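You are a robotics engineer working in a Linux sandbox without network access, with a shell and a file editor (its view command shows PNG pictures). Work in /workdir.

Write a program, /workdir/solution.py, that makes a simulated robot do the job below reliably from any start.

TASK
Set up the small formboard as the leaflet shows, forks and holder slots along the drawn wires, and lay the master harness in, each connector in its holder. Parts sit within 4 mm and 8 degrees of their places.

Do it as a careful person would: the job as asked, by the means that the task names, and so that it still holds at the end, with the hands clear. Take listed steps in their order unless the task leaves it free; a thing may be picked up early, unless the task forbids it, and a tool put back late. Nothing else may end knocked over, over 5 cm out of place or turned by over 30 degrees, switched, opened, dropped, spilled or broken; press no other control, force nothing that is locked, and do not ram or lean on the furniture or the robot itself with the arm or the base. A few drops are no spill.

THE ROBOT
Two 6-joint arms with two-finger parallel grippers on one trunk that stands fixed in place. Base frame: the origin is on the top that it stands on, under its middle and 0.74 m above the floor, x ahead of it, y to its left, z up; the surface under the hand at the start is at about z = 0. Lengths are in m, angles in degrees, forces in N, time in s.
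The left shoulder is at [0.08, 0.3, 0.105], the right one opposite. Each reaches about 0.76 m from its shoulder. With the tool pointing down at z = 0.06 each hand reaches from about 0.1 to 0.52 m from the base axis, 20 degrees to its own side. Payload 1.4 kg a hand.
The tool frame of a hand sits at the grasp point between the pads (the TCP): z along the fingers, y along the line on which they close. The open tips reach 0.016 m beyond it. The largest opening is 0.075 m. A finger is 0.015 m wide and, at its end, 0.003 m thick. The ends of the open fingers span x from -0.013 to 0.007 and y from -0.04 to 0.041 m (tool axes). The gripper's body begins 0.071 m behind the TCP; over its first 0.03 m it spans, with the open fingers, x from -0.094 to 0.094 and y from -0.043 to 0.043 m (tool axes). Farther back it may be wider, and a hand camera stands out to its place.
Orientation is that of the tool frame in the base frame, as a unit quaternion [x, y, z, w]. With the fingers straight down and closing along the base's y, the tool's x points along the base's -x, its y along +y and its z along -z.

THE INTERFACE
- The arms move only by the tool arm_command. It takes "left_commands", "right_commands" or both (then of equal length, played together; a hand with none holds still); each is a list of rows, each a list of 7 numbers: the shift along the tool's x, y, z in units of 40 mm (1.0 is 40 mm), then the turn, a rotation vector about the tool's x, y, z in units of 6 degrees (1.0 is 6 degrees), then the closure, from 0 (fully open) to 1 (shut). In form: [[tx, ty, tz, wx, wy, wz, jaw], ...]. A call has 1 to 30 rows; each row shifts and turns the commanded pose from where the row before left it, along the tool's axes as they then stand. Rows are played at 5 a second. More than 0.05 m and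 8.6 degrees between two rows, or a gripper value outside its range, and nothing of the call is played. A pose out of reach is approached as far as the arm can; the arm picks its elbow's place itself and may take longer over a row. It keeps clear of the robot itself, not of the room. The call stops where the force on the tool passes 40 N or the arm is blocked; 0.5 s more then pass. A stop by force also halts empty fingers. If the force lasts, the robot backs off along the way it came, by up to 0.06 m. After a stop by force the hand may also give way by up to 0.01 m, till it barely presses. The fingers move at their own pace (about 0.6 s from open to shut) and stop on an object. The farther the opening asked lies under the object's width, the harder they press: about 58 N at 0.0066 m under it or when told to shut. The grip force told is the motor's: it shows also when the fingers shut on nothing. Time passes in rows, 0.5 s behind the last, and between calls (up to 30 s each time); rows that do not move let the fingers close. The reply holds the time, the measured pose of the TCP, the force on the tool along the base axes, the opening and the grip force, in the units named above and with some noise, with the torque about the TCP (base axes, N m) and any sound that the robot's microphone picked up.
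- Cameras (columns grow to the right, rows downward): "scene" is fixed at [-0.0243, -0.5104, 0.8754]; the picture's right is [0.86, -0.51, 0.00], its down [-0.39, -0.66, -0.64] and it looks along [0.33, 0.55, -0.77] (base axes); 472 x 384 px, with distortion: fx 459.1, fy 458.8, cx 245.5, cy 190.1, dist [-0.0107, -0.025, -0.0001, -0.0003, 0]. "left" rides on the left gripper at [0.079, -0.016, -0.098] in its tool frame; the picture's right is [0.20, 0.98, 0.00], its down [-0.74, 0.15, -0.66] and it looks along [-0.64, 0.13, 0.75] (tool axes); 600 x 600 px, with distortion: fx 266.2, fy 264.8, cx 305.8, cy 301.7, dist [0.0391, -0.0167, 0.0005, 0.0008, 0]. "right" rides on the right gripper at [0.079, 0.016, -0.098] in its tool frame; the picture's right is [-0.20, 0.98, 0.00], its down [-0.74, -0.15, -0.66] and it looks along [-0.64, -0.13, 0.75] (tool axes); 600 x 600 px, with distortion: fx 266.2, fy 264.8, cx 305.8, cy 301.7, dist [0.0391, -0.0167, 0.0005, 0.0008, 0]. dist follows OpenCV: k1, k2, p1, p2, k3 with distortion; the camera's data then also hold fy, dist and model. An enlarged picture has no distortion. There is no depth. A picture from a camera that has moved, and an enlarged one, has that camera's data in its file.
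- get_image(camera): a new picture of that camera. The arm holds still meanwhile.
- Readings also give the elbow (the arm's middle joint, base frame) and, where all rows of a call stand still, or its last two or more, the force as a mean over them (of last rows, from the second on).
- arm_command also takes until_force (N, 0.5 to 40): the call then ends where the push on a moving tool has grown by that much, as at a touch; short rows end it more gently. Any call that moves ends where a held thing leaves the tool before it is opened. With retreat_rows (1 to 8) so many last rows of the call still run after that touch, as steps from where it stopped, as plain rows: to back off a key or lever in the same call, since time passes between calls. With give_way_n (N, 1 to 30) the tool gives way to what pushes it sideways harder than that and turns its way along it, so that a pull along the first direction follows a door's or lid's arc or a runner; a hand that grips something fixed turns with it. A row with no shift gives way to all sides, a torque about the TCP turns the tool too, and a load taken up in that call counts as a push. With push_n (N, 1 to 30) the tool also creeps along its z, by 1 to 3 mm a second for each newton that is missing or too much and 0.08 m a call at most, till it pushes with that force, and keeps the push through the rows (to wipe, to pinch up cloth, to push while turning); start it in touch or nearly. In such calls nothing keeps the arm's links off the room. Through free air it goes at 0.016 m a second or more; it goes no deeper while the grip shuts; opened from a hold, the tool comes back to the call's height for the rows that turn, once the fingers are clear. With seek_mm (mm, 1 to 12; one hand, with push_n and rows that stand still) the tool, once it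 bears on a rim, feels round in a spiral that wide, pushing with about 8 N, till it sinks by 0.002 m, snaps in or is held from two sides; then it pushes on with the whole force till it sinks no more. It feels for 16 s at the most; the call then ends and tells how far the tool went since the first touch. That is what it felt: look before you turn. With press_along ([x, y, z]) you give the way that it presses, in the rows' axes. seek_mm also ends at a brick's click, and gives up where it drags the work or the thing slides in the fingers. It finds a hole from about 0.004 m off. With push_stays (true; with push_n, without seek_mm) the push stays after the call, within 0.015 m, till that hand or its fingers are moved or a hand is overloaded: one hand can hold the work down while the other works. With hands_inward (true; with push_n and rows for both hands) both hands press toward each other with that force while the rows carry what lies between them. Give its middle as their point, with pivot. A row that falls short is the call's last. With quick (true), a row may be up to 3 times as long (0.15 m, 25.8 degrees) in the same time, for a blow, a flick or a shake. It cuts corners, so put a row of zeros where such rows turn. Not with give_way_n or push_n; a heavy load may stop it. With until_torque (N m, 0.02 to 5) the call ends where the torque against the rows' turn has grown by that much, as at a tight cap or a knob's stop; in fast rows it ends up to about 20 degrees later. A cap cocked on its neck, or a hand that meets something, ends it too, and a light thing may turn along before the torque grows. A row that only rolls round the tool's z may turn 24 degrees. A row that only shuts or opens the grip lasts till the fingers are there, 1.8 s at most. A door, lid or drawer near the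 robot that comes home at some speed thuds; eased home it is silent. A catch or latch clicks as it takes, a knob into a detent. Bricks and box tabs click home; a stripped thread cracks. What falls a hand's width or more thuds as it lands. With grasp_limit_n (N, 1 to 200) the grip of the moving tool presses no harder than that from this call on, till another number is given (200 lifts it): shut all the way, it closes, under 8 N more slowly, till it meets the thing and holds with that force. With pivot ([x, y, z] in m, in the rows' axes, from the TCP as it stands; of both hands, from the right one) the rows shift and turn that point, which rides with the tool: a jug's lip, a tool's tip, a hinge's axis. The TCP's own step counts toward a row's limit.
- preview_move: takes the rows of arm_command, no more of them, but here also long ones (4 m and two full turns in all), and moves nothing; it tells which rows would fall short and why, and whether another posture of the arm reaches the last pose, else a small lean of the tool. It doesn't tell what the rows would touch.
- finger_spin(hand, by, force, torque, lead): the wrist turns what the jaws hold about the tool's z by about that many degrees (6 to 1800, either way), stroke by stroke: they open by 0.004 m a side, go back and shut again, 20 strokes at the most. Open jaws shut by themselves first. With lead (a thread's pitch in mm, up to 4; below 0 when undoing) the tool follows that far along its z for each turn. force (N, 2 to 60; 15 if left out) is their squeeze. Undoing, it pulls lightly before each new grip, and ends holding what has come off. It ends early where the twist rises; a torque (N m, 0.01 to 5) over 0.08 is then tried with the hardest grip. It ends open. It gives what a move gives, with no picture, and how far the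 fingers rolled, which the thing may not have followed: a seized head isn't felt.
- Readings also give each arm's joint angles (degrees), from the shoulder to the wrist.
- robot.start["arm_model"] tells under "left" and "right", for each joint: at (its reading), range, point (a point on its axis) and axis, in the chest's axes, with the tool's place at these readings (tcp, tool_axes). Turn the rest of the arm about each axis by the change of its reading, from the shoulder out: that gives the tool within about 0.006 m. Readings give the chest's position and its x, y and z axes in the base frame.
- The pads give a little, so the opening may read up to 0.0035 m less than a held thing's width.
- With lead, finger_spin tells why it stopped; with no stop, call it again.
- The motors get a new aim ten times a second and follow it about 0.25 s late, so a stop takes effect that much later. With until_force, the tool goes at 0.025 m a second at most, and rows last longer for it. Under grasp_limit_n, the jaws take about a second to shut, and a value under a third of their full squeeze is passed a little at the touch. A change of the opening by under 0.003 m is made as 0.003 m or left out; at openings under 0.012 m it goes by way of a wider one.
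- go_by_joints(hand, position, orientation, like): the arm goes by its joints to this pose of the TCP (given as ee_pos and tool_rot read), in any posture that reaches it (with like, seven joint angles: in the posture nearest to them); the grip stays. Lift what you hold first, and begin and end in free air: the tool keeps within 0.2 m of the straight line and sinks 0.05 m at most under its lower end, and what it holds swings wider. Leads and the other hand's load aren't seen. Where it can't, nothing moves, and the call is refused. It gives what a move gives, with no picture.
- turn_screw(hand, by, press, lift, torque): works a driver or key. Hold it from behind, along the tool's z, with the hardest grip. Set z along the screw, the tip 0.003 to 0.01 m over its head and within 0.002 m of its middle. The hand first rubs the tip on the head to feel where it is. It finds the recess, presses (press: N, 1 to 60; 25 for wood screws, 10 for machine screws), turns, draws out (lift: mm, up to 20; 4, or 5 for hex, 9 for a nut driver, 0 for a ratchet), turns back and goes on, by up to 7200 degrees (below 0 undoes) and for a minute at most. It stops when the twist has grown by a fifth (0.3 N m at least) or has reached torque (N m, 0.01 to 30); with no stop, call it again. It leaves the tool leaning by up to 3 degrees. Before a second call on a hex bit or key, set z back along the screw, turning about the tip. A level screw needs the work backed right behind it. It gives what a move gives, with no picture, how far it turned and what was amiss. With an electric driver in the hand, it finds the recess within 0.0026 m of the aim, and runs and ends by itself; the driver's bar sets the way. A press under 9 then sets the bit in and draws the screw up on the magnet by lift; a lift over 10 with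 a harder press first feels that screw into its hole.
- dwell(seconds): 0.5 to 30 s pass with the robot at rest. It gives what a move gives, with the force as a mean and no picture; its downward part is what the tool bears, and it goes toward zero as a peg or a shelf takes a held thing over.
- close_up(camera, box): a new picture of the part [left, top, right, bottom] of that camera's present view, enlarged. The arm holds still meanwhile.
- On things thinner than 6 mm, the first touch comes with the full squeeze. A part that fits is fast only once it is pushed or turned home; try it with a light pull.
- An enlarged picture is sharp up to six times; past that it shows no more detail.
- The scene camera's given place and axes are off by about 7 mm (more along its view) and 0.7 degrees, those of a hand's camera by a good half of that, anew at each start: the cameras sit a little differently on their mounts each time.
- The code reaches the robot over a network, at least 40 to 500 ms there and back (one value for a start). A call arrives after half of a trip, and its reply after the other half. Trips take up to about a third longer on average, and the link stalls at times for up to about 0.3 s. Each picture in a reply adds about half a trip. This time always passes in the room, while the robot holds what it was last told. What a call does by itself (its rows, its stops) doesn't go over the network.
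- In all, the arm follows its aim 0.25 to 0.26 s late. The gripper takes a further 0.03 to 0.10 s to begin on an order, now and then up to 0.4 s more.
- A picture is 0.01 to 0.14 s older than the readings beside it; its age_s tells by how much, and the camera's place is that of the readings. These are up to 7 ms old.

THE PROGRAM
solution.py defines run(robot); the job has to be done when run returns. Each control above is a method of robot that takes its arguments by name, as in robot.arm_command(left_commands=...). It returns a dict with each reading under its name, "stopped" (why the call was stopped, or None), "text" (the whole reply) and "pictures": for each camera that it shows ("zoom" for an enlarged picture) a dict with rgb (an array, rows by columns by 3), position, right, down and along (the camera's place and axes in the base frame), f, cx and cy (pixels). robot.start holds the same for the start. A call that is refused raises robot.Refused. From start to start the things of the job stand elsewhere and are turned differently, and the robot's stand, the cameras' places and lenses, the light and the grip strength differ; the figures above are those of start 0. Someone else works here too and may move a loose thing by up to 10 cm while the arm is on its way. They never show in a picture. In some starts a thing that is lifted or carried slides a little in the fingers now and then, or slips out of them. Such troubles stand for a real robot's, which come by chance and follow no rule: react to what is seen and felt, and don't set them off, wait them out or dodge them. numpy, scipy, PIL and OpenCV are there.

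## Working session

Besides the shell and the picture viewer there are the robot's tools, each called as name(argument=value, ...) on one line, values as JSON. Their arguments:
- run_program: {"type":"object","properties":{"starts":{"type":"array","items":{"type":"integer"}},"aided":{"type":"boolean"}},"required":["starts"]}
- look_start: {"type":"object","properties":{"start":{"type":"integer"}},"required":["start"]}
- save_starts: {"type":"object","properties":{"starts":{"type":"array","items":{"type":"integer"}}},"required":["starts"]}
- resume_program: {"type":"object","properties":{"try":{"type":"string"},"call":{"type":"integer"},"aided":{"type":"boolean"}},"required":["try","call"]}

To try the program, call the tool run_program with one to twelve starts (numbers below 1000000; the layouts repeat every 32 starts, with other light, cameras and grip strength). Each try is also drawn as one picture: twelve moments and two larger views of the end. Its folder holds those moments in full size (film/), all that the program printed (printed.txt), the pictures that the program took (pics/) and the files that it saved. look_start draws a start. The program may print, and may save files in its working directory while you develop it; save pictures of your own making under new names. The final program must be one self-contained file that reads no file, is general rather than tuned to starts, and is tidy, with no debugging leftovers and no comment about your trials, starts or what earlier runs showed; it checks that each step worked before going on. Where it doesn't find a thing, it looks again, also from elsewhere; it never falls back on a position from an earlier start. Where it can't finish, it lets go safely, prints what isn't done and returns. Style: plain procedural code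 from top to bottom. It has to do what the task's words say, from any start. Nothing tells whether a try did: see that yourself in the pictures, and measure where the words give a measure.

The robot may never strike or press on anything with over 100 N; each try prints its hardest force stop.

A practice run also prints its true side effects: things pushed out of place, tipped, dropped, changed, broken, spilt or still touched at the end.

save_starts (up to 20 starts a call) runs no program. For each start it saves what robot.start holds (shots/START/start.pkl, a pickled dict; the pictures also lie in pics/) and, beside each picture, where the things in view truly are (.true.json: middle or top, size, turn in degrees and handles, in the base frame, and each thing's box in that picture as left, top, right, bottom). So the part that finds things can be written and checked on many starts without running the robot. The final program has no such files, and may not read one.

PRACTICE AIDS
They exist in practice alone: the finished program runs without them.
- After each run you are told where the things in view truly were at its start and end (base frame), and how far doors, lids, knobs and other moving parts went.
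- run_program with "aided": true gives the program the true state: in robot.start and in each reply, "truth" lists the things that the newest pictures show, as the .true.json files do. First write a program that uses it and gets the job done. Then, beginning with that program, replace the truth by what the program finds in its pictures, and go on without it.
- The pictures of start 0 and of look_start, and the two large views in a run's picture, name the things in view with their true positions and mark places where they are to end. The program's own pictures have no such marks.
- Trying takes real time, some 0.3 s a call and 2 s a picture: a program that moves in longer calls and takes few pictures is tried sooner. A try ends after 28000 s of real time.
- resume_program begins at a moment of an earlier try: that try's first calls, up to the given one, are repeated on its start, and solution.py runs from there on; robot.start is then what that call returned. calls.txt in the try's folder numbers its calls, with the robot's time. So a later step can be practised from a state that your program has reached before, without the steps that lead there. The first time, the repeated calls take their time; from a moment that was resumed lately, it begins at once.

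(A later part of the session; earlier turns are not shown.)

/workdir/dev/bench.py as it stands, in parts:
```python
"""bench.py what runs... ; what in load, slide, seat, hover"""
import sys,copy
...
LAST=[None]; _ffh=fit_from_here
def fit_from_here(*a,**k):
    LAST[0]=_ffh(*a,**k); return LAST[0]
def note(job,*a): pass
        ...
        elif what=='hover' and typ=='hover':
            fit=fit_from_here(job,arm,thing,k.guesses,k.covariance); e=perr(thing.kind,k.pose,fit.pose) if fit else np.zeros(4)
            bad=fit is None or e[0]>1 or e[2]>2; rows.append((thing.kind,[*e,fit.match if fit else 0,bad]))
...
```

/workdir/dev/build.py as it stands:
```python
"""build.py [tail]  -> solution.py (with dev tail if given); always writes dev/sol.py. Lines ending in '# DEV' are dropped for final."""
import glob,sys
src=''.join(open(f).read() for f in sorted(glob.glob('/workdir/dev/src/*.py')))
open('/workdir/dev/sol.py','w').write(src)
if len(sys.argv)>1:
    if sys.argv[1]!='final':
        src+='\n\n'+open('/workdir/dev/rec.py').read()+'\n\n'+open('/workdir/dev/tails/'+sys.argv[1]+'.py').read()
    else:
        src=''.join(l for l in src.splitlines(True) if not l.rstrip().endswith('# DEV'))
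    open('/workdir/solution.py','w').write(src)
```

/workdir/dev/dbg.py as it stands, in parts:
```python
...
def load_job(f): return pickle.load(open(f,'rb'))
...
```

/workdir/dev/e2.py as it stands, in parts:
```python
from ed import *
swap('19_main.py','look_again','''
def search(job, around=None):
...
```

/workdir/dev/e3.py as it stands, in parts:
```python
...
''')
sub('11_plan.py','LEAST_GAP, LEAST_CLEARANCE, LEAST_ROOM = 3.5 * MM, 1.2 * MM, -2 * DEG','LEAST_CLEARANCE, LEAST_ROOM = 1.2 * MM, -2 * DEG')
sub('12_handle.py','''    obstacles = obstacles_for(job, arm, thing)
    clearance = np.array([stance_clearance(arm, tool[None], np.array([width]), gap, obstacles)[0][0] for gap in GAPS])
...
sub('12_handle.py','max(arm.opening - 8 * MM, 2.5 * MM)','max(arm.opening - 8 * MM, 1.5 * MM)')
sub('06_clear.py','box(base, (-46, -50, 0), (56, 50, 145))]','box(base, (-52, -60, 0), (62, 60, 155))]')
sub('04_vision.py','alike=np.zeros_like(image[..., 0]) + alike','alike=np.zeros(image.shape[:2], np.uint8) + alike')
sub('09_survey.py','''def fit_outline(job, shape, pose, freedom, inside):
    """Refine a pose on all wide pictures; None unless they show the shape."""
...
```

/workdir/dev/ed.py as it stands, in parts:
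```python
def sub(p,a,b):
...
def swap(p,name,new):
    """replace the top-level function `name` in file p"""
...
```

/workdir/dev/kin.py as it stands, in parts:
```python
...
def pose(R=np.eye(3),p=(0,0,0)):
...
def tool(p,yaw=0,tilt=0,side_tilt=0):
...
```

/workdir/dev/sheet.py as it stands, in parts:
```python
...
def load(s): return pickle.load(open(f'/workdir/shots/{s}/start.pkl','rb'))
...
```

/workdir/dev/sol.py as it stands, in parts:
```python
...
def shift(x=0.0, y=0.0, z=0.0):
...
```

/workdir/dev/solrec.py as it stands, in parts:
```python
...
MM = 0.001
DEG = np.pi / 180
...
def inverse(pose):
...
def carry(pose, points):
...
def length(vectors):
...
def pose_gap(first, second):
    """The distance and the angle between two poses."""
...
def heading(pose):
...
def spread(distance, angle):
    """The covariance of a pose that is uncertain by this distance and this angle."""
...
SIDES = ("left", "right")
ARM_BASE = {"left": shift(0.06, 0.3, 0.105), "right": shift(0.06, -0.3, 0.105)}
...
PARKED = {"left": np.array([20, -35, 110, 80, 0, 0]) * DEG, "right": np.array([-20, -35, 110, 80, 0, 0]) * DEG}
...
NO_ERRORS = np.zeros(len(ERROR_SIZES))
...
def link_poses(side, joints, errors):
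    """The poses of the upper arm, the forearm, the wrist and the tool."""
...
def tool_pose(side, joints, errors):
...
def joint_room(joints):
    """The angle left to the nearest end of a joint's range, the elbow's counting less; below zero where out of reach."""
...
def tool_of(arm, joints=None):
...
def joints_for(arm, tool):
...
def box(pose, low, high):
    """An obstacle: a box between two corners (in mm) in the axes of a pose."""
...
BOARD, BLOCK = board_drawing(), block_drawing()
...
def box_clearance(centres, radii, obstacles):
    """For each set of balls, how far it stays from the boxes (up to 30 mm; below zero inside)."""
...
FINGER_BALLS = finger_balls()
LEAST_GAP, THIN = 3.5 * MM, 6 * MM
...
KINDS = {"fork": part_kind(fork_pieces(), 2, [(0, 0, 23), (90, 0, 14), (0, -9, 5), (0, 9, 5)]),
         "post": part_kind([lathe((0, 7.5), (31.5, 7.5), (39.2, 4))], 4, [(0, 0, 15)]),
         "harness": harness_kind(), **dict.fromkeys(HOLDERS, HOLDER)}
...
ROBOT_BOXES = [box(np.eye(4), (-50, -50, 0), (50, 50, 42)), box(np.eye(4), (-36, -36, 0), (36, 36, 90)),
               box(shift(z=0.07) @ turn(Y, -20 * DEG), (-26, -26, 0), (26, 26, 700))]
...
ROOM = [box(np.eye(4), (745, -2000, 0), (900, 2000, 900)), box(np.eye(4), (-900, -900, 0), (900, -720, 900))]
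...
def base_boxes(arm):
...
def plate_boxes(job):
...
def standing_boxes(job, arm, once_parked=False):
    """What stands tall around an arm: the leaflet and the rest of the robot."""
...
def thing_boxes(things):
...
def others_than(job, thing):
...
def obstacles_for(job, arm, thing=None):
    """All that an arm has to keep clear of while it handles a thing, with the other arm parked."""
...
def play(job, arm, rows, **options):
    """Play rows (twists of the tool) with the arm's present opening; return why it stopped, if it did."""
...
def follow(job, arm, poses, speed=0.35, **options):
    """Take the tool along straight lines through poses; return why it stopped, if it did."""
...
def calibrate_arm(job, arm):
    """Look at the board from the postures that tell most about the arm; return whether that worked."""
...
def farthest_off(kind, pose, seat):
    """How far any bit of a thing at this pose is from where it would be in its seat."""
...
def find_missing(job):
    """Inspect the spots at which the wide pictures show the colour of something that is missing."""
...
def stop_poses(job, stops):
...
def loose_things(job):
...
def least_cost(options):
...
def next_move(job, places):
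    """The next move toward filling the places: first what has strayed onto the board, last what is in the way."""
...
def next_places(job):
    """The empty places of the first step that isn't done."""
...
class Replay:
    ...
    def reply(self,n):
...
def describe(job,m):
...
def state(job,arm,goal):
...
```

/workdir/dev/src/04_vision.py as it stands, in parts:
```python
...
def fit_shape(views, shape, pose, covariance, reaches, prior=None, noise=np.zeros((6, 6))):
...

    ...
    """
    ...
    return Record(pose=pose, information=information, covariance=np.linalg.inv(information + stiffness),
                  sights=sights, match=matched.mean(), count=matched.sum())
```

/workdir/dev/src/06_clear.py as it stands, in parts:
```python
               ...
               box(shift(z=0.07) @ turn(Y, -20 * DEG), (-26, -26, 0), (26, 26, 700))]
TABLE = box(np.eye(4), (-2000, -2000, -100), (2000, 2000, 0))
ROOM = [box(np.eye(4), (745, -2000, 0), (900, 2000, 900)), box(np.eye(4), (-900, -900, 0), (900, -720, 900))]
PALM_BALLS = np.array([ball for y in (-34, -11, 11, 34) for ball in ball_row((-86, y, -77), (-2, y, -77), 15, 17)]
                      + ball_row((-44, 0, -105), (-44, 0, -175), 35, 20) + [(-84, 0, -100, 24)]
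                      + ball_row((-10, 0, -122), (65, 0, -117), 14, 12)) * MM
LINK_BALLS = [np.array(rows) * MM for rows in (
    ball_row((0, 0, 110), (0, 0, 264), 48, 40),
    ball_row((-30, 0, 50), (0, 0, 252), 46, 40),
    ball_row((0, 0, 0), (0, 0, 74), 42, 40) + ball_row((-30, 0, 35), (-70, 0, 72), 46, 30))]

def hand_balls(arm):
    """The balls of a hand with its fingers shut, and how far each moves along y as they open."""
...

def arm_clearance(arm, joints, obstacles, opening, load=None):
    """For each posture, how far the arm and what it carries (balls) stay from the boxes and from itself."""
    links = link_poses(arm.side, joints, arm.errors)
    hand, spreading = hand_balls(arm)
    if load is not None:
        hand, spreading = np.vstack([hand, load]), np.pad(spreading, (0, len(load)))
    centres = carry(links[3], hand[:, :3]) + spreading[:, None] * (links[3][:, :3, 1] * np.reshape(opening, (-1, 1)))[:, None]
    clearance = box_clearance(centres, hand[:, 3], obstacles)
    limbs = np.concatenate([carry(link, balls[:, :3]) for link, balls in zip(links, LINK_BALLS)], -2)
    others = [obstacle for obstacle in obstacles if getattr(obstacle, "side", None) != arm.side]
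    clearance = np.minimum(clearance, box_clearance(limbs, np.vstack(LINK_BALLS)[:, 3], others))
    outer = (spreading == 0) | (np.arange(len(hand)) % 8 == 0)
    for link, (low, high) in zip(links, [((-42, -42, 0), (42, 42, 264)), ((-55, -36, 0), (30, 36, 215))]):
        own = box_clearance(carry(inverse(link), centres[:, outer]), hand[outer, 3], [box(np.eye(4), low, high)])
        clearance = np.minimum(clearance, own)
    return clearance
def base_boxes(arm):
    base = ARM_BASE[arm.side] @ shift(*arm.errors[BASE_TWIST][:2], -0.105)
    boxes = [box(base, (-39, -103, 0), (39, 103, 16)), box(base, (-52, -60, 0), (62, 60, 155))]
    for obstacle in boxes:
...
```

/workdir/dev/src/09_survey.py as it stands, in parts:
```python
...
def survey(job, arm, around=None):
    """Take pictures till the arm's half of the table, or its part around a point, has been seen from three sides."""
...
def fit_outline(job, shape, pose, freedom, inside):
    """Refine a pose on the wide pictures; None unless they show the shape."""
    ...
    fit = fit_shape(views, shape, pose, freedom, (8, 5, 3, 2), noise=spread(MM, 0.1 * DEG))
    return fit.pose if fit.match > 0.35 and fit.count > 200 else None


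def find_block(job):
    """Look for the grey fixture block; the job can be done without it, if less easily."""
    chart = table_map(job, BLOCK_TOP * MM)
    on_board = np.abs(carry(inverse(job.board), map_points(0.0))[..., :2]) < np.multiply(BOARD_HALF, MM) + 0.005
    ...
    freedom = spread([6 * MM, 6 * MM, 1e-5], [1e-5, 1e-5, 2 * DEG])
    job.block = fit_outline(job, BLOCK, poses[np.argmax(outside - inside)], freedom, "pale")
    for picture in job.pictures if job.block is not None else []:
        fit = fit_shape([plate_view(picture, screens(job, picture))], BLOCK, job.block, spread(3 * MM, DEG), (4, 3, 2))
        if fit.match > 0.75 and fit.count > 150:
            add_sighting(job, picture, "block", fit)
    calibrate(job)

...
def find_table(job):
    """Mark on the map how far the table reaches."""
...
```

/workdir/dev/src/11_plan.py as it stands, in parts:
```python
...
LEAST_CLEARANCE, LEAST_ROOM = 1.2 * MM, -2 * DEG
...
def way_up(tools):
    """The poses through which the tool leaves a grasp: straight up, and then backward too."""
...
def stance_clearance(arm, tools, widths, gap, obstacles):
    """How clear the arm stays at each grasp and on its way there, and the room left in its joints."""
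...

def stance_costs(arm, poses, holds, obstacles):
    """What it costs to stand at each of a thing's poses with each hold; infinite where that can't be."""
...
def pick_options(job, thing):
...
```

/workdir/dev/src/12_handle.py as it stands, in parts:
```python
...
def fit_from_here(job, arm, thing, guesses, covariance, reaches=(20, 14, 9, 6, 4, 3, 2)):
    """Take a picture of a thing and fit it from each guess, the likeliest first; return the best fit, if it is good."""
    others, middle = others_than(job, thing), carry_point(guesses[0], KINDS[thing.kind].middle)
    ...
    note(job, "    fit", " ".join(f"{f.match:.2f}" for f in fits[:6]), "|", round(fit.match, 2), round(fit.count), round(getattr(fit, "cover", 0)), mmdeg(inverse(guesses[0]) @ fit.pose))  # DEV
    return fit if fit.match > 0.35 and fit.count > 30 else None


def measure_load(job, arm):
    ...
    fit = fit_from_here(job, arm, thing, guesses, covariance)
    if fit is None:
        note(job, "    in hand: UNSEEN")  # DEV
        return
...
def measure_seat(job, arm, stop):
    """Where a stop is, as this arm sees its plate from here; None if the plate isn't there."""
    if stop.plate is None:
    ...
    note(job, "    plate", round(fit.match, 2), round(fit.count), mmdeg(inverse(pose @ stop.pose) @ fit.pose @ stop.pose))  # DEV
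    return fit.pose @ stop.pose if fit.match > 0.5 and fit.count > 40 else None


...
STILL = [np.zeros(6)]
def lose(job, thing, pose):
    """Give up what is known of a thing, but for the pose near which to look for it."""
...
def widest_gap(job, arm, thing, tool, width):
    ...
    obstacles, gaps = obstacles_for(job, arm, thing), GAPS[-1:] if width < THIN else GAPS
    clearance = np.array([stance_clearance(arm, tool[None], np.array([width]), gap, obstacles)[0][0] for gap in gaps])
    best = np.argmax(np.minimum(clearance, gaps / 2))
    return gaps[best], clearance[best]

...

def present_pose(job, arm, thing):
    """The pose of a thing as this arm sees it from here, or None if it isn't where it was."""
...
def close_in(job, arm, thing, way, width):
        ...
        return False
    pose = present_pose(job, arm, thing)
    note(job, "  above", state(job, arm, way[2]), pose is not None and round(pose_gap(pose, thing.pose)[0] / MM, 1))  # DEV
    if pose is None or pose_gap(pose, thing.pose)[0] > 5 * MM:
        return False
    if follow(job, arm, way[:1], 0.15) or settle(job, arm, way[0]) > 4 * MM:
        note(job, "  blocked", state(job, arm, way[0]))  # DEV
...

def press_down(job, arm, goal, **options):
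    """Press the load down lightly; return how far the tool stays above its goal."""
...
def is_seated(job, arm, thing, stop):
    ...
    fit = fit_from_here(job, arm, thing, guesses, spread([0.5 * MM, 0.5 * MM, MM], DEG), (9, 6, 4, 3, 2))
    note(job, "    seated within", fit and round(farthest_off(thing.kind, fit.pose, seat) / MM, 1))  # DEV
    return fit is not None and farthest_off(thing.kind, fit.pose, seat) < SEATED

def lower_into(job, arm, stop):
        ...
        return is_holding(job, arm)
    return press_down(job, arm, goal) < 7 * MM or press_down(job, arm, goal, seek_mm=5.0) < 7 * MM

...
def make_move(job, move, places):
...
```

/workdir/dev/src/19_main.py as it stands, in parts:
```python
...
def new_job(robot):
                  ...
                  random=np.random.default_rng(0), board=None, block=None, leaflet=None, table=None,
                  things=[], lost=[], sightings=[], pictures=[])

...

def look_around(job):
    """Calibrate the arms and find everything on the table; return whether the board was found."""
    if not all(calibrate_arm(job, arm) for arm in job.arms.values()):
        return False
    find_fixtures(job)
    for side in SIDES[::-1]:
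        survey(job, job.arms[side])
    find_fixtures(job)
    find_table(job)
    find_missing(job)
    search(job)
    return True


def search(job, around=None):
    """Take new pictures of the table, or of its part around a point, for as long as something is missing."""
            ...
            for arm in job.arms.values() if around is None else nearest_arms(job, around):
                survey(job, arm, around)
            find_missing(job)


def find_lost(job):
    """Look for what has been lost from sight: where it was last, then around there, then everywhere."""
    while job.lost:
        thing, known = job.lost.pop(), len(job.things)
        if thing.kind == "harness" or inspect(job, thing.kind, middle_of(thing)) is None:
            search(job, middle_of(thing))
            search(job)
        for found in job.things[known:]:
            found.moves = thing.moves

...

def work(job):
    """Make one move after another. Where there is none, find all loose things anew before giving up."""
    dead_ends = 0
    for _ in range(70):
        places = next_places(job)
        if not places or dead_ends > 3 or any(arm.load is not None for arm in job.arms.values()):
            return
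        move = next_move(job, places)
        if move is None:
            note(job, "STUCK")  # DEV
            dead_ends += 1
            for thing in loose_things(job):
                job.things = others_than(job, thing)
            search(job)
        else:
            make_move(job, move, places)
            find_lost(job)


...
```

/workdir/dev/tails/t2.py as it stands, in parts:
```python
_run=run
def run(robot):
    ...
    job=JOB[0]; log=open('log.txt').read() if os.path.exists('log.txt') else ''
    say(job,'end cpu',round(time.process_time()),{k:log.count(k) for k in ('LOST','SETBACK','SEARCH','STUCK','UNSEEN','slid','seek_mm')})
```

```bash
cd /workdir/dev; python3 - <<'EOF'
from ed import *
# --- the controller's guard zone
sub('06_clear.py','box(base, (-52, -60, 0), (62, 60, 155))','box(base, (-46, -50, 0), (56, 50, 145))')
swap('06_clear.py','hand_balls','''
def hand_balls(arm, tools, opening, load=None):
    """The balls of a hand and its load at each pose of the tool: their centres, their radii and which are fingers."""
    cube = np.array(list(itertools.product((-6, 6), (-6, 6), (-20, -7)))) * MM
    camera = np.column_stack([carry(arm.mount, cube), np.full(8, 6.5 * MM)])
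    balls = np.vstack([FINGER_BALLS, FINGER_BALLS * [1, -1, 1, 1], PALM_BALLS, camera] + ([] if load is None else [load]))
    spreading = np.pad(np.repeat([0.5, -0.5], len(FINGER_BALLS)), (0, len(balls) - 2 * len(FINGER_BALLS)))
    apart = tools[:, :3, 1] * np.reshape(opening, (-1, 1))
    return carry(tools, balls[:, :3]) + spreading[:, None] * apart[:, None], balls[:, 3], spreading != 0


def guard_clearance(arm, joints, opening):
    """For each posture, how far the hand stays outside the zone that the robot itself keeps it out of."""
    centres, radii, is_finger = hand_balls(arm, tool_pose(arm.side, joints, NO_ERRORS), opening)
    return box_clearance(centres, radii + np.where(is_finger, 19, 13) * MM, GUARDED)
''')
swap('06_clear.py','arm_clearance','''
def arm_clearance(arm, joints, obstacles, opening, load=None):
    """For each posture, how far the arm and what it carries (balls) stay from the boxes and from itself."""
    links = link_poses(arm.side, joints, arm.errors)
    centres, radii, is_finger = hand_balls(arm, links[3], opening, load)
    clearance = box_clearance(centres, radii, obstacles)
    limbs = np.concatenate([carry(link, balls[:, :3]) for link, balls in zip(links, LINK_BALLS)], -2)
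    others = [obstacle for obstacle in obstacles if getattr(obstacle, "side", None) != arm.side]
    clearance = np.minimum(clearance, box_clearance(limbs, np.vstack(LINK_BALLS)[:, 3], others))
    outer = ~is_finger | (np.arange(len(radii)) % 8 == 0)
    for link, (low, high) in zip(links, [((-42, -42, 0), (42, 42, 264)), ((-55, -36, 0), (30, 36, 215))]):
        own = box_clearance(carry(inverse(link), centres[:, outer]), radii[outer], [box(np.eye(4), low, high)])
        clearance = np.minimum(clearance, own)
    return clearance
''')
sub('06_clear.py','TABLE = box(','''GUARDED = [box(base, (-x, -y, -150), (x, y, top - 105))
           for base in ARM_BASE.values() for x, y, top in ((28, 104, 41), (22, 40, 143))]
TABLE = box(''')
swap('11_plan.py','stance_costs','''
def guard_costs(arm, tools, widths):
    """What it costs that the robot may stop short of each grasp to keep clear of itself."""
    costs = np.zeros(len(tools))
    near = np.flatnonzero(tools[:, 0, 3] < 0.3)
    for part in np.array_split(near, len(near) // 400 + 1) if len(near) else []:
        joints = joints_for(arm, way_up(tools[part]))
        clearance = np.min([guard_clearance(arm, joints[:, step], widths[part] + 2 * LEAST_GAP) for step in (0, 3)], 0)
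        costs[part] = 6 * np.maximum(1 - clearance / (6 * MM), 0) ** 2
    return costs


def stance_costs(arm, poses, holds, obstacles):
    """What it costs to stand at each of a thing's poses with each hold; infinite where that can't be."""
    tools = (poses[:, None] @ holds.poses).reshape(-1, 4, 4)
    widths, costs = np.tile(holds.widths, len(poses)), np.full(len(tools), np.inf)
    likely = (tools[:, 2, 2] < -0.3) & (np.abs(tools[:, 2, 1]) < 0.85)
    likely[likely] = joint_room(joints_for(arm, tools[likely])) > LEAST_ROOM
    if likely.any():
        clearance, room = stance_clearance(arm, tools[likely], widths[likely], LEAST_GAP, obstacles)
        costs[likely] = (2.5 * np.maximum(1 - clearance / 0.008, 0) ** 2 + 3 * np.maximum(1 - room / (8 * DEG), 0) ** 2
                         + 2 * np.abs(tools[likely, 2, 1]) + np.where(clearance < LEAST_CLEARANCE, np.inf, 0))
    free = np.isfinite(costs)
    if free.any():
        costs[free] += guard_costs(arm, tools[free], widths[free])
        for setback in arm.setbacks:
            distance, angle = pose_gap(setback, tools[free])
            costs[free] += 5 * np.exp(-(distance / 0.02) ** 2 - (angle / (25 * DEG)) ** 2)
    return costs.reshape(len(poses), len(holds.poses))
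''')
sub('12_handle.py','''    clearance = np.array([stance_clearance(arm, tool[None], np.array([width]), gap, obstacles)[0][0] for gap in gaps])
    best = np.argmax(np.minimum(clearance, gaps / 2))''','''    clearance = np.array([stance_clearance(arm, tool[None], np.array([width]), gap, obstacles)[0][0] for gap in gaps])
    guarded = guard_clearance(arm, joints_for(arm, np.array([tool] * len(gaps))), width + 2 * gaps)
    best = np.argmax(np.minimum(clearance, gaps / 2) + np.minimum(np.nan_to_num(guarded) - 4 * MM, 0))''')
EOF
python3 build.py; grep -n "hand_balls" src/*.py | cut -c1-120
cat > t17.py <<'EOF'
exec(open('/workdir/dev/kview.py').read())
fs=sorted(glob.glob('/workdir/runs/013_start17/k/03[01]*_fit.pkl')); k=pickle.load(open(fs[-1],'rb')); job=k.job; job.robot=Record(n=0,t=0)
for a in job.arms.values(): a.setbacks=[]; a.joints=PARKED[a.side]
th=k.thing; print(th.kind,th.pose[:3,3],heading(th.pose)/DEG)
for arm,holds in pick_options(job,th):
    if not len(holds.costs): continue
    T=th.pose@holds.poses; g=guard_clearance(arm,joints_for(arm,T),holds.widths+2*LEAST_GAP)
    for i in list(np.argsort(holds.costs)[:4])+list(np.argsort(-g)[:3]): print(arm.side,holds.costs[i].round(1),holds.widths[i],(g[i]*1000).round(1),(holds.poses[i,:3,3]*1000).round(),(joints_for(arm,T[i])/DEG).round())
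EOF
python3 t17.py; python3 plansim.py 013_start16 013_start17 012_start0 012_start2 013_start20
```

```text
src/06_clear.py:20:def hand_balls(arm, tools, opening, load=None):
src/06_clear.py:32:    centres, radii, is_finger = hand_balls(arm, tool_pose(arm.side, joints, NO_ERRORS), opening)
src/06_clear.py:39:    centres, radii, is_finger = hand_balls(arm, links[3], opening, load)
013_start16 moves 9 left 9 29s 
    fork [ 0.358 -0.086  0.013] t90 l w14 tool 37>30 -> None [142 630] -14 c33.1 
    fork [0.142 0.63  0.012] t90 l w14 tool 50>-40 -> block [-56  58] 90 c8.7 
    post [ 0.153 -0.3    0.014] t0 r w15 tool -20>-20 -> block [56 58] 180 c19.7 
    STUCK ['fork']
013_start17 moves 7 left 9 27s 
    fork [ 0.051 -0.166  0.014] t0 l w5 tool 30>30 -> board [108  70] 180 c4.1 
    red [ 0.595 -0.127  0.014] t0 l w33 tool 60>60 -> block [-112    0] 180 c16.4 
    STUCK ['fork']
012_start0 moves 21 left 0 63s 
    fork [ 0.58  -0.047  0.014] t0 r w14 tool 40>40 -> block [-112  -58] -90 c4.4 
    fork [ 0.112 -0.201  0.014] t0 r w5 tool 20>20 -> block [-112    0] -90 c21.4 
    green [0.097 0.102 0.014] t0 l w37 tool 0>0 -> board [-70  80] -90 c4.4 
    yellow [0.506 0.046 0.014] t0 l w33 tool 20>20 -> board [-105  -70] 0 c4.0 
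    red [0.507 0.131 0.014] t0 r w33 tool 50>50 -> block [-112   58] 180 c4.3 
    white [ 0.485 -0.251  0.017] t90 r w37 tool 10>10 -> None [150 -61] 14 c20.8 
    white [ 0.15  -0.061  0.016] t90 l w37 tool 50>-40 -> block [-112   58] -90 c10.9 
    harness [0.386 0.594 0.009] t0 l w9 tool 30>30 -> board [0 0] 0 c6.0
012_start2 moves 18 left 0 44s 
    green [ 0.583 -0.22   0.014] t0 r w33 tool 40>40 -> block [-112   58] 180 c4.2 
    yellow [ 0.47  -0.077  0.021] t0 r w33 tool 30>30 -> board [ 70 -60] 180 c4.7 
    red [ 0.517 -0.222  0.013] t43 r w33 tool 17>60 -> block [-112    0] 90 c4.1
013_start20 moves 17 left 0 72s 
    white [ 0.115 -0.187  0.014] t0 r w37 tool 0>0 -> block [-112   58] -90 c5.8 
    harness [0.377 0.624 0.009] t0 l w9 tool 30>30 -> board [0 0] 0 c7.0Traceback (most recent call last):
  File "/workdir/dev/t17.py", line 1, in <module>
    exec(open('/workdir/dev/kview.py').read())
    ~~~~^^^^^^^^^^^^^^^^^^^^^^^^^^^^^^^^^^^^^^
  File "<string>", line 20, in <module>
  File "<string>", line 21, in show
  File "/workdir/dev/mont.py", line 9, in mont
    cv2.imwrite(out,np.vstack([np.hstack(t[i:i+cols]) for i in range(0,len(t),cols)]))
                    ~~~~~~~~~^^^^^^^^^^^^^^^^^^^^^^^^^^^^^^^^^^^^^^^^^^^^^^^^^^^^^^^^
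    return _nx.concatenate(arrs, 0, dtype=dtype, casting=casting)
           ~~~~~~~~~~~~~~~^^^^^^^^^^^^^^^^^^^^^^^^^^^^^^^^^^^^^^^
ValueError: need at least one array to concatenate
```

```bash
cd /workdir/dev; cat > why.py <<'EOF'
import sys; args=sys.argv[1:]
exec(open('/workdir/dev/dbg.py').read())
run=args[0]; job=load_job(f'/workdir/runs/{run}/job.pkl'); job.robot=Record(n=0,t=0); job.pictures=[]
for arm in job.arms.values(): arm.joints=PARKED[arm.side]
print('block',job.block[:3,3].round(3),(heading(job.block)/DEG).round(),'board',job.board[:3,3].round(3),'leaflet',job.leaflet[:3,3].round(3),(heading(job.leaflet)/DEG).round())
for i in range(40):
    places=next_places(job)
    if not places: break
    m=next_move(job,places)
    if m is None: break
    print(describe(job,m)); m.thing.pose=stop_poses(job,[m.stop])[0]; m.thing.moves+=1
pickle.dump(job,open(f'/tmp/stuck_{run}.pkl','wb'))
for th in loose_things(job):
    op=pick_options(job,th); print(th.kind,th.pose[:3,3].round(3),(heading(th.pose)/DEG).round(),'tilt',np.degrees(np.arccos(th.pose[2,2].clip(-1,1))).round(),th.moves,[(a.side,len(h.costs),h.costs.min(initial=np.inf).round(1)) for a,h in op])
    if not np.isfinite(least_cost(op)):
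        for arm in job.arms.values():
            G=KINDS[th.kind].grasps; T=th.pose@G.poses; ok=(T[:,2,2]<-0.3)&(abs(T[:,2,1])<0.85); room=joint_room(joints_for(arm,way_up(T))).min(1); room0=joint_room(joints_for(arm,T))
            print('   ',arm.side,'likely',ok.sum(),'reach',(ok&(room0>LEAST_ROOM)).sum(),'way',(ok&(room>LEAST_ROOM)).sum(),'best room',(room[ok].max()/DEG).round(1),(room0[ok].max()/DEG).round(1))
            ok&=room>LEAST_ROOM
            if ok.any():
                for nm,obs in (('self',[]),('table',[TABLE]),('room',ROOM),('robot',ROBOT_BOXES),('base',base_boxes(arm)),('standing',standing_boxes(job,arm,True)),('plates',plate_boxes(job)),('things',thing_boxes(others_than(job,th))),('all',obstacles_for(job,arm,th))):
                    c,_=stance_clearance(arm,T[ok],G.widths[ok],LEAST_GAP,obs); print('       ',nm,(c>LEAST_CLEARANCE).sum(),(c.max()*1000).round(1))
EOF
python3 why.py 013_start16 > /tmp/w16 & python3 why.py 013_start17; wait; cat /tmp/w16
```

```text
block [ 0.364 -0.129  0.021] 1.0 board [0.339 0.205 0.026] leaflet [0.54  0.178 0.   ] -83.0
fork [ 0.128 -0.095  0.014] t0 l w23 tool 10>10 -> board [-115    0] 0 c0.4
fork [ 0.249 -0.25   0.014] t0 r w23 tool 30>30 -> board [112   0] 0 c0.6
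fork [0.197 0.168 0.014] t0 l w23 tool 0>0 -> board [-35   0] 0 c0.3
fork [ 0.4   -0.239  0.014] t0 r w23 tool 40>40 -> board [30  0] 0 c0.7
fork [0.478 0.066 0.014] t0 l w23 tool 20>20 -> board [-70  38] -90 c0.6
fork [ 0.051 -0.166  0.014] t0 l w5 tool 30>30 -> board [108  70] 180 c4.1
red [ 0.595 -0.127  0.014] t0 l w33 tool 60>60 -> block [-112    0] 180 c16.4
harness [0.279 0.574 0.009] -12.0 tilt 0.0 0 [('left', 528, np.float64(2.3)), ('right', 0, np.float64(inf))]
white [ 0.145 -0.243  0.014] 102.0 tilt 0.0 0 [('left', 10, np.float64(16.0)), ('right', 3, np.float64(9.2))]
red [ 0.252 -0.131  0.021] -179.0 tilt 0.0 1 [('left', 262, np.float64(0.8)), ('right', 305, np.float64(0.5))]
fork [ 0.668 -0.061  0.014] -25.0 tilt 0.0 0 [('left', 0, np.float64(inf)), ('right', 0, np.float64(inf))]
    left likely 4354 reach 263 way 235 best room 13.3 14.2
        self 235 30.0
        table 75 21.1
        room 235 30.0
        robot 235 30.0
        base 235 30.0
        standing 0 -14.1
        plates 235 30.0
        things 235 30.0
        all 0 -14.1
    right likely 4354 reach 241 way 200 best room 9.6 10.9
        self 200 30.0
        table 0 -3.8
        room 200 30.0
        robot 200 30.0
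        base 200 30.0
        standing 70 30.0
        plates 200 30.0
        things 200 30.0
        all 0 -3.8
green [ 0.283 -0.029  0.013] 91.0 tilt 43.0 0 [('left', 137, np.float64(0.4)), ('right', 140, np.float64(1.1))]
yellow [ 0.461 -0.026  0.013] -89.0 tilt 43.0 0 [('left', 70, np.float64(0.4)), ('right', 138, np.float64(1.5))]
orange [0.127 0.032 0.014] 142.0 tilt 0.0 0 [('left', 297, np.float64(0.3)), ('right', 361, np.float64(0.3))]
post [ 0.267 -0.322  0.014] 20.0 tilt 0.0 0 [('left', 0, np.float64(inf)), ('right', 1875, np.float64(0.3))]
post [ 0.336 -0.275  0.014] 68.0 tilt 0.0 0 [('left', 58, np.float64(0.8)), ('right', 1916, np.float64(0.3))]
block [ 0.339 -0.184  0.021] -1.0 board [0.323 0.151 0.026] leaflet [0.536 0.237 0.   ] -90.0
fork [ 0.358 -0.321  0.014] t0 r w23 tool 10>10 -> board [112   0] 0 c0.4
fork [ 0.16  -0.145  0.014] t0 r w23 tool 30>30 -> board [30  0] 180 c0.6
fork [0.491 0.137 0.014] t0 l w14 tool 40>40 -> board [-115    0] 0 c1.2
fork [ 0.569 -0.081  0.014] t0 l w23 tool 50>50 -> board [-35   0] 180 c1.0
fork [ 0.076 -0.158  0.007] t90 l w23 tool 50>-40 -> board [-55 -70] 180 c3.4
fork [ 0.358 -0.086  0.013] t90 l w14 tool 37>30 -> None [142 630] -14 c33.1
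fork [0.142 0.63  0.012] t90 l w14 tool 50>-40 -> block [-56  58] 90 c8.7
fork [ 0.284 -0.125  0.021] t0 l w23 tool 20>20 -> board [-70  38] -90 c0.5
post [ 0.153 -0.3    0.014] t0 r w15 tool -20>-20 -> block [56 58] 180 c19.7
harness [0.344 0.546 0.009] -66.0 tilt 0.0 0 [('left', 564, np.float64(2.3)), ('right', 0, np.float64(inf))]
fork [ 0.109 -0.241  0.014] -35.0 tilt 0.0 0 [('left', 0, np.float64(inf)), ('right', 0, np.float64(inf))]
    left likely 4354 reach 965 way 863 best room 22.9 24.6
        self 863 30.0
        table 598 30.0
        room 863 30.0
        robot 701 30.0
        base 863 30.0
        standing 0 -0.7
        plates 802 30.0
        things 863 30.0
        all 0 -3.2
    right likely 4354 reach 2529 way 423 best room 8.1 22.7
        self 0 -3.2
        table 0 -3.2
        room 0 -3.2
        robot 0 -3.2
        base 0 -12.3
        standing 0 -12.3
        plates 0 -3.2
        things 0 -3.2
        all 0 -12.3
orange [ 0.278 -0.084  0.013] 92.0 tilt 43.0 0 [('left', 117, np.float64(0.4)), ('right', 195, np.float64(1.1))]
green [ 0.645 -0.116  0.014] 18.0 tilt 0.0 0 [('left', 0, np.float64(inf)), ('right', 91, np.float64(0.8))]
red [ 0.086 -0.038  0.014] -48.0 tilt 0.0 0 [('left', 53, np.float64(1.1)), ('right', 252, np.float64(0.6))]
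white [ 0.523 -0.025  0.014] -49.0 tilt 0.0 0 [('left', 76, np.float64(0.6)), ('right', 18, np.float64(1.0))]
yellow [0.158 0.022 0.014] -160.0 tilt 0.0 0 [('left', 387, np.float64(0.3)), ('right', 169, np.float64(0.3))]
post [ 0.396 -0.127  0.021] 179.0 tilt 0.0 1 [('left', 390, np.float64(0.6)), ('right', 1394, np.float64(0.3))]
post [ 0.307 -0.307  0.014] 114.0 tilt 0.0 0 [('left', 0, np.float64(inf)), ('right', 2460, np.float64(0.3))]
```

View /workdir/runs/013_start16/film.png

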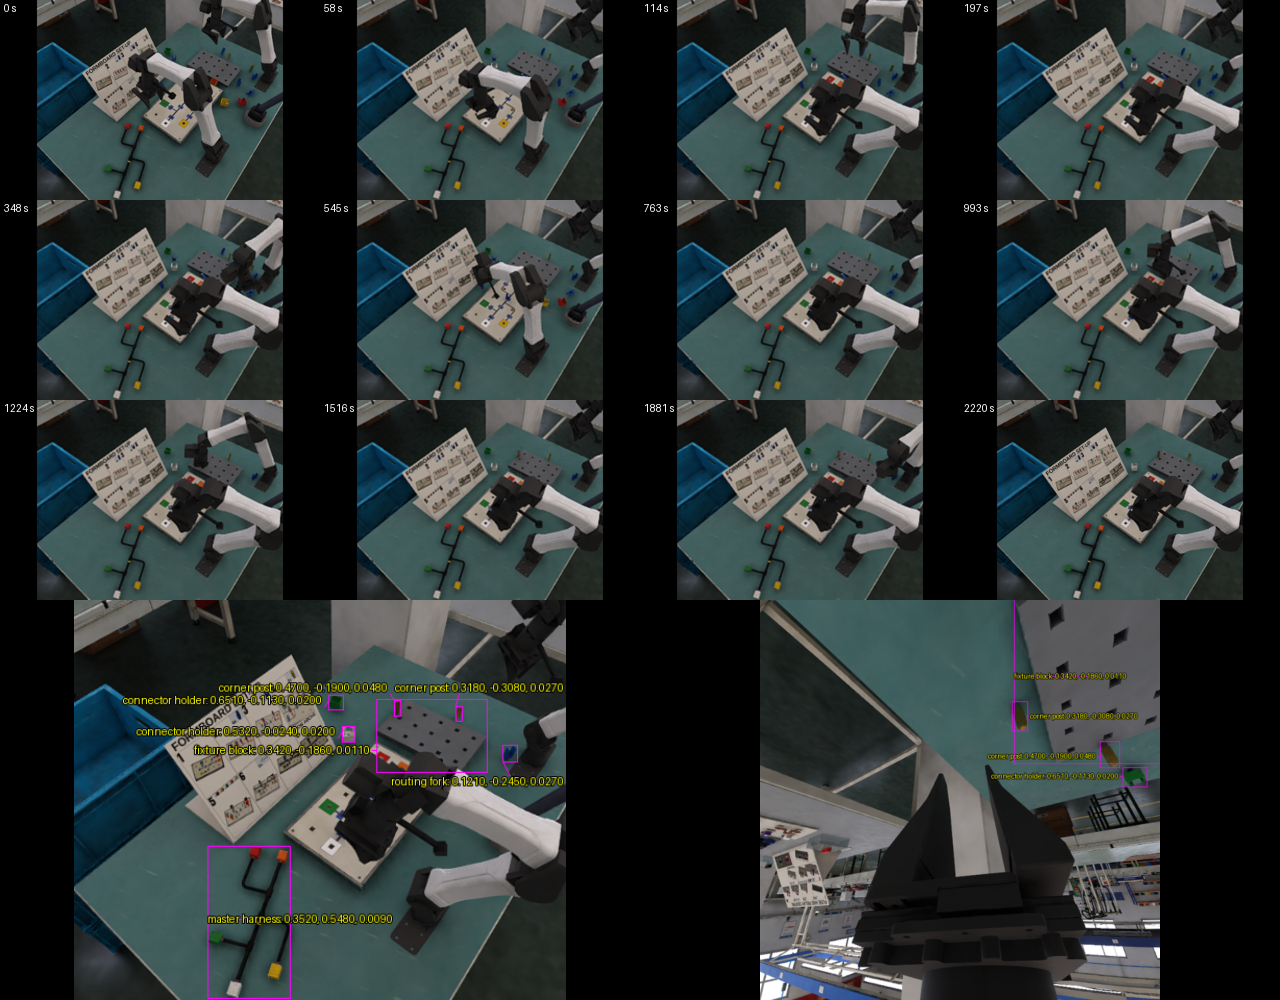

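```bash
cd /workdir/dev; python3 - <<'EOF'
from ed import *
# --- second look may be inconclusive
sub('04_vision.py','sights=sights, match=matched.mean(), count=matched.sum())','sights=sights, match=matched.mean(), count=matched.sum(), in_sight=len(matched))')
sub('12_handle.py','''"""Take a picture of a thing and fit it from each guess, the likeliest first; return the best fit, if it is good."""''','''"""Take a picture of a thing and fit it from each guess, the likeliest first; return the best fit."""''')
sub('12_handle.py','''    return fit if fit.match > 0.35 and fit.count > 30 else None
''','''    return fit


def is_good(fit):
    return fit.match > 0.35 and fit.count > 30
''')
sub('12_handle.py','''    if fit is None:
        note(job, "    in hand: UNSEEN")''','''    if not is_good(fit):
        note(job, "    in hand: UNSEEN")''')
swap('12_handle.py','present_pose','''
def look_again(job, arm, thing):
    """Fit a thing that is at rest, as this arm sees it from here."""
    return fit_from_here(job, arm, thing, [thing.pose], spread([3 * MM, 3 * MM, 0.8 * MM], np.array([1.5, 1.5, 4]) * DEG))


def has_gone(job, arm, thing):
    """Whether a thing is seen not to be where it was; the fingers may hide too much of it to tell."""
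    fit = look_again(job, arm, thing)
    note(job, "  above", fit.in_sight, round(fit.match, 2), round(pose_gap(fit.pose, thing.pose)[0] / MM, 1))  # DEV
    return pose_gap(fit.pose, thing.pose)[0] > 5 * MM if is_good(fit) else fit.in_sight > 90
''')
sub('12_handle.py','''    pose = present_pose(job, arm, thing)
    note(job, "  above", state(job, arm, way[2]), pose is not None and round(pose_gap(pose, thing.pose)[0] / MM, 1))  # DEV
    if pose is None or pose_gap(pose, thing.pose)[0] > 5 * MM:
        return False
    if follow(job, arm, way[:1], 0.15) or settle''','''    if has_gone(job, arm, thing) or follow(job, arm, way[:1], 0.15) or settle''')
sub('12_handle.py','''    pose = present_pose(job, arm, thing)
    if pose is None:
        lose(job, thing, thing.pose)
        return False
    thing.pose, thing.in_hand, way = pose, inverse(move.grasp), way_up(pose @ move.grasp)''','''    fit = look_again(job, arm, thing)
    if not is_good(fit):
        lose(job, thing, thing.pose)
        return False
    thing.pose, thing.in_hand, way = fit.pose, inverse(move.grasp), way_up(fit.pose @ move.grasp)''')
sub('12_handle.py','''    note(job, "    seated within", fit and round(farthest_off(thing.kind, fit.pose, seat) / MM, 1))  # DEV
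    return fit is not None and farthest_off''','''    note(job, "    seated within", is_good(fit) and round(farthest_off(thing.kind, fit.pose, seat) / MM, 1))  # DEV
    return is_good(fit) and farthest_off''')
# --- block may be moved
sub('12_handle.py','''    return fit.pose @ stop.pose if fit.match > 0.5 and fit.count > 40 else None
''','''    off = inverse(pose @ stop.pose) @ fit.pose @ stop.pose
    if stop.plate == "block" and (fit.match < 0.68 or length(off[:2, 3]) > 4 * MM or abs(heading(off)) > 0.7 * DEG):
        note(job, "    block SHIFTED")  # DEV
        job.is_stale = True
    return fit.pose @ stop.pose if fit.match > (0.8 if job.is_stale else 0.5) and fit.count > 40 else None
''')
sub('12_handle.py','''"""Where a stop is, as this arm sees its plate from here; None if the plate isn't there."""''','''"""Where a stop is, as this arm sees its plate from here; None if the plate isn't there. The block may get moved."""''')
swap('12_handle.py','press_down','''
def press_down(job, arm, goal, aside=np.zeros(3), **options):
    """Press the load down lightly, with a small step aside; return whether the tool has come down to its goal."""
    turned = tool_of(arm)[:3, :3]
    play(job, arm, [np.append(aside @ turned, np.zeros(3))] + STILL * 5, push_n=9.0, press_along=(-turned[2]).tolist(), **options)
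    note(job, "  pressed", (aside * 1000).round(1), options, state(job, arm, goal))  # DEV
    return tool_of(arm)[2, 3] - goal[2, 3] < 7 * MM


def press_home(job, arm, goal):
    """Press the load into its seat. Where it sticks on the rim, yield to the rim's push, and at last feel for the hole."""
    aside = np.zeros(3)
    for _ in range(3):
        if press_down(job, arm, goal, aside):
            return True
        aside = np.clip(np.multiply(job.reply[arm.side + "_force"], [1, 1, 0]) / 4, -2, 2) * MM
    return press_down(job, arm, goal, seek_mm=3.0)
''')
sub('12_handle.py','''    return press_down(job, arm, goal) < 7 * MM or press_down(job, arm, goal, seek_mm=5.0) < 7 * MM''','''    return press_home(job, arm, goal)''')
sub('09_survey.py','''    job.block = fit_outline(job, BLOCK, poses[np.argmax(outside - inside)], freedom, "pale")
    for picture''','''    job.block = fit_outline(job, BLOCK, poses[np.argmax(outside - inside)], freedom, "pale")


def calibrate_on_block(job):
    """Widen the calibration by what the pictures show of the block."""
    for picture''')
swap('19_main.py','look_around','''
def look_around(job):
    """Calibrate the arms and find everything on the table; return whether the board was found."""
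    if not all(calibrate_arm(job, arm) for arm in job.arms.values()):
        return False
    find_fixtures(job)
    for side in SIDES[::-1]:
        survey(job, job.arms[side])
    find_fixtures(job)
    calibrate_on_block(job)
    find_table(job)
    find_missing(job)
    search(job)
    return True
''')
sub('19_main.py','''                survey(job, arm, around)
            find_missing(job)
''','''                survey(job, arm, around)
            if around is None:
                find_fixtures(job)
            find_missing(job)


def look_afresh(job):
    """Forget the block and all that isn't in its place, and find them anew."""
    for thing in loose_things(job):
        job.things = others_than(job, thing)
    job.block, job.is_stale = None, False
    search(job)
''')
swap('19_main.py','work','''
def work(job):
    """Make one move after another. Where there is none, look afresh a few times before giving up."""
    dead_ends = 0
    for _ in range(70):
        places = next_places(job)
        if not places or dead_ends > 3 or any(arm.load is not None for arm in job.arms.values()):
            return
        move = next_move(job, places)
        if move is None:
            note(job, "STUCK")  # DEV
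            dead_ends += 1
        else:
            make_move(job, move, places)
            find_lost(job)
        if move is None or job.is_stale:
            look_afresh(job)
''')
sub('19_main.py','things=[], lost=[], sightings=[], pictures=[])','things=[], lost=[], sightings=[], pictures=[], is_stale=False)')
s=open('tails/t2.py').read().replace("'seek_mm')","'seek_mm','SHIFTED')"); open('tails/t2.py','w').write(s)
s=open('bench.py').read().replace("LAST[0]=_ffh(*a,**k); return LAST[0]","f=_ffh(*a,**k); LAST[0]=f if is_good(f) else None; return f").replace("fit=fit_from_here(job,arm,thing,k.guesses,k.covariance);","f=fit_from_here(job,arm,thing,k.guesses,k.covariance); fit=LAST[0]; (f.in_sight<130 or fit is None) and print('   in sight',run,n,thing.kind,f.in_sight,round(f.match,2));"); open('bench.py','w').write(s)
EOF
python3 build.py; python3 bench.py hover '013_start1*' '013_start2*' | grep -v "^013" | head -70
```

```text
   in sight 013_start16 295 fork 1 0.0
   in sight 013_start16 308 fork 1 0.0
   in sight 013_start16 323 fork 1 0.0
   in sight 013_start16 336 fork 1 0.0
   in sight 013_start16 350 fork 1 0.0
   in sight 013_start16 441 fork 1 0.0
   in sight 013_start16 509 fork 315 0.1
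   in sight 013_start16 546 post 78 0.7
   in sight 013_start16 552 post 10 0.23
   in sight 013_start16 559 post 111 0.81
   in sight 013_start16 563 post 110 0.75
   in sight 013_start17 725 red 459 0.2
   in sight 013_start19 457 fork 1 0.0
   in sight 013_start19 469 fork 1 0.0
   in sight 013_start20 384 post 111 0.85
fork 157 bad 9 med [0.   0.   0.   0.   0.77] p90 [0. 0. 0. 0.] match p5 0.0
post 20 bad 1 med [0.   0.   0.   0.   0.85] p90 [0. 0. 0. 0.] match p5 0.66
white 16 bad 0 med [0.   0.   0.   0.   0.76] p90 [0. 0. 0. 0.] match p5 0.63
holder 58 bad 1 med [0.   0.   0.   0.   0.74] p90 [0. 0. 0. 0.] match p5 0.66
harness 10 bad 0 med [0.   0.   0.   0.   0.68] p90 [0. 0. 0. 0.] match p5 0.58
```

```bash
cd /workdir/dev; cat > tails/jam.py <<'EOF'
_lower,_seat,JAM,JR=lower_into,measure_seat,[None],np.random.default_rng(5)
def lower_into(job,arm,stop):
    a=JR.uniform(0,6.28); JAM[0]=JR.uniform(1.8,3.0)*MM*np.array([np.cos(a),np.sin(a)]) if JR.random()<0.3 and stop.plate and arm.load.kind!='harness' else None
    if JAM[0] is not None: note(job,'  JAM',(JAM[0]*1000).round(1))
    try: return _lower(job,arm,stop)
    finally: JAM[0]=None
def measure_seat(job,arm,stop):
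    s=_seat(job,arm,stop)
    return s if s is None or JAM[0] is None else shift(*JAM[0])@s
EOF
cat tails/t2.py >> tails/jam.py; python3 build.py jam; python3 -m pyflakes /workdir/dev/sol.py 2>/dev/null | grep -v "note\|keep\|mmdeg\|state\|describe\|say\|save_job\|time" | head
```

```text
(no output)
```

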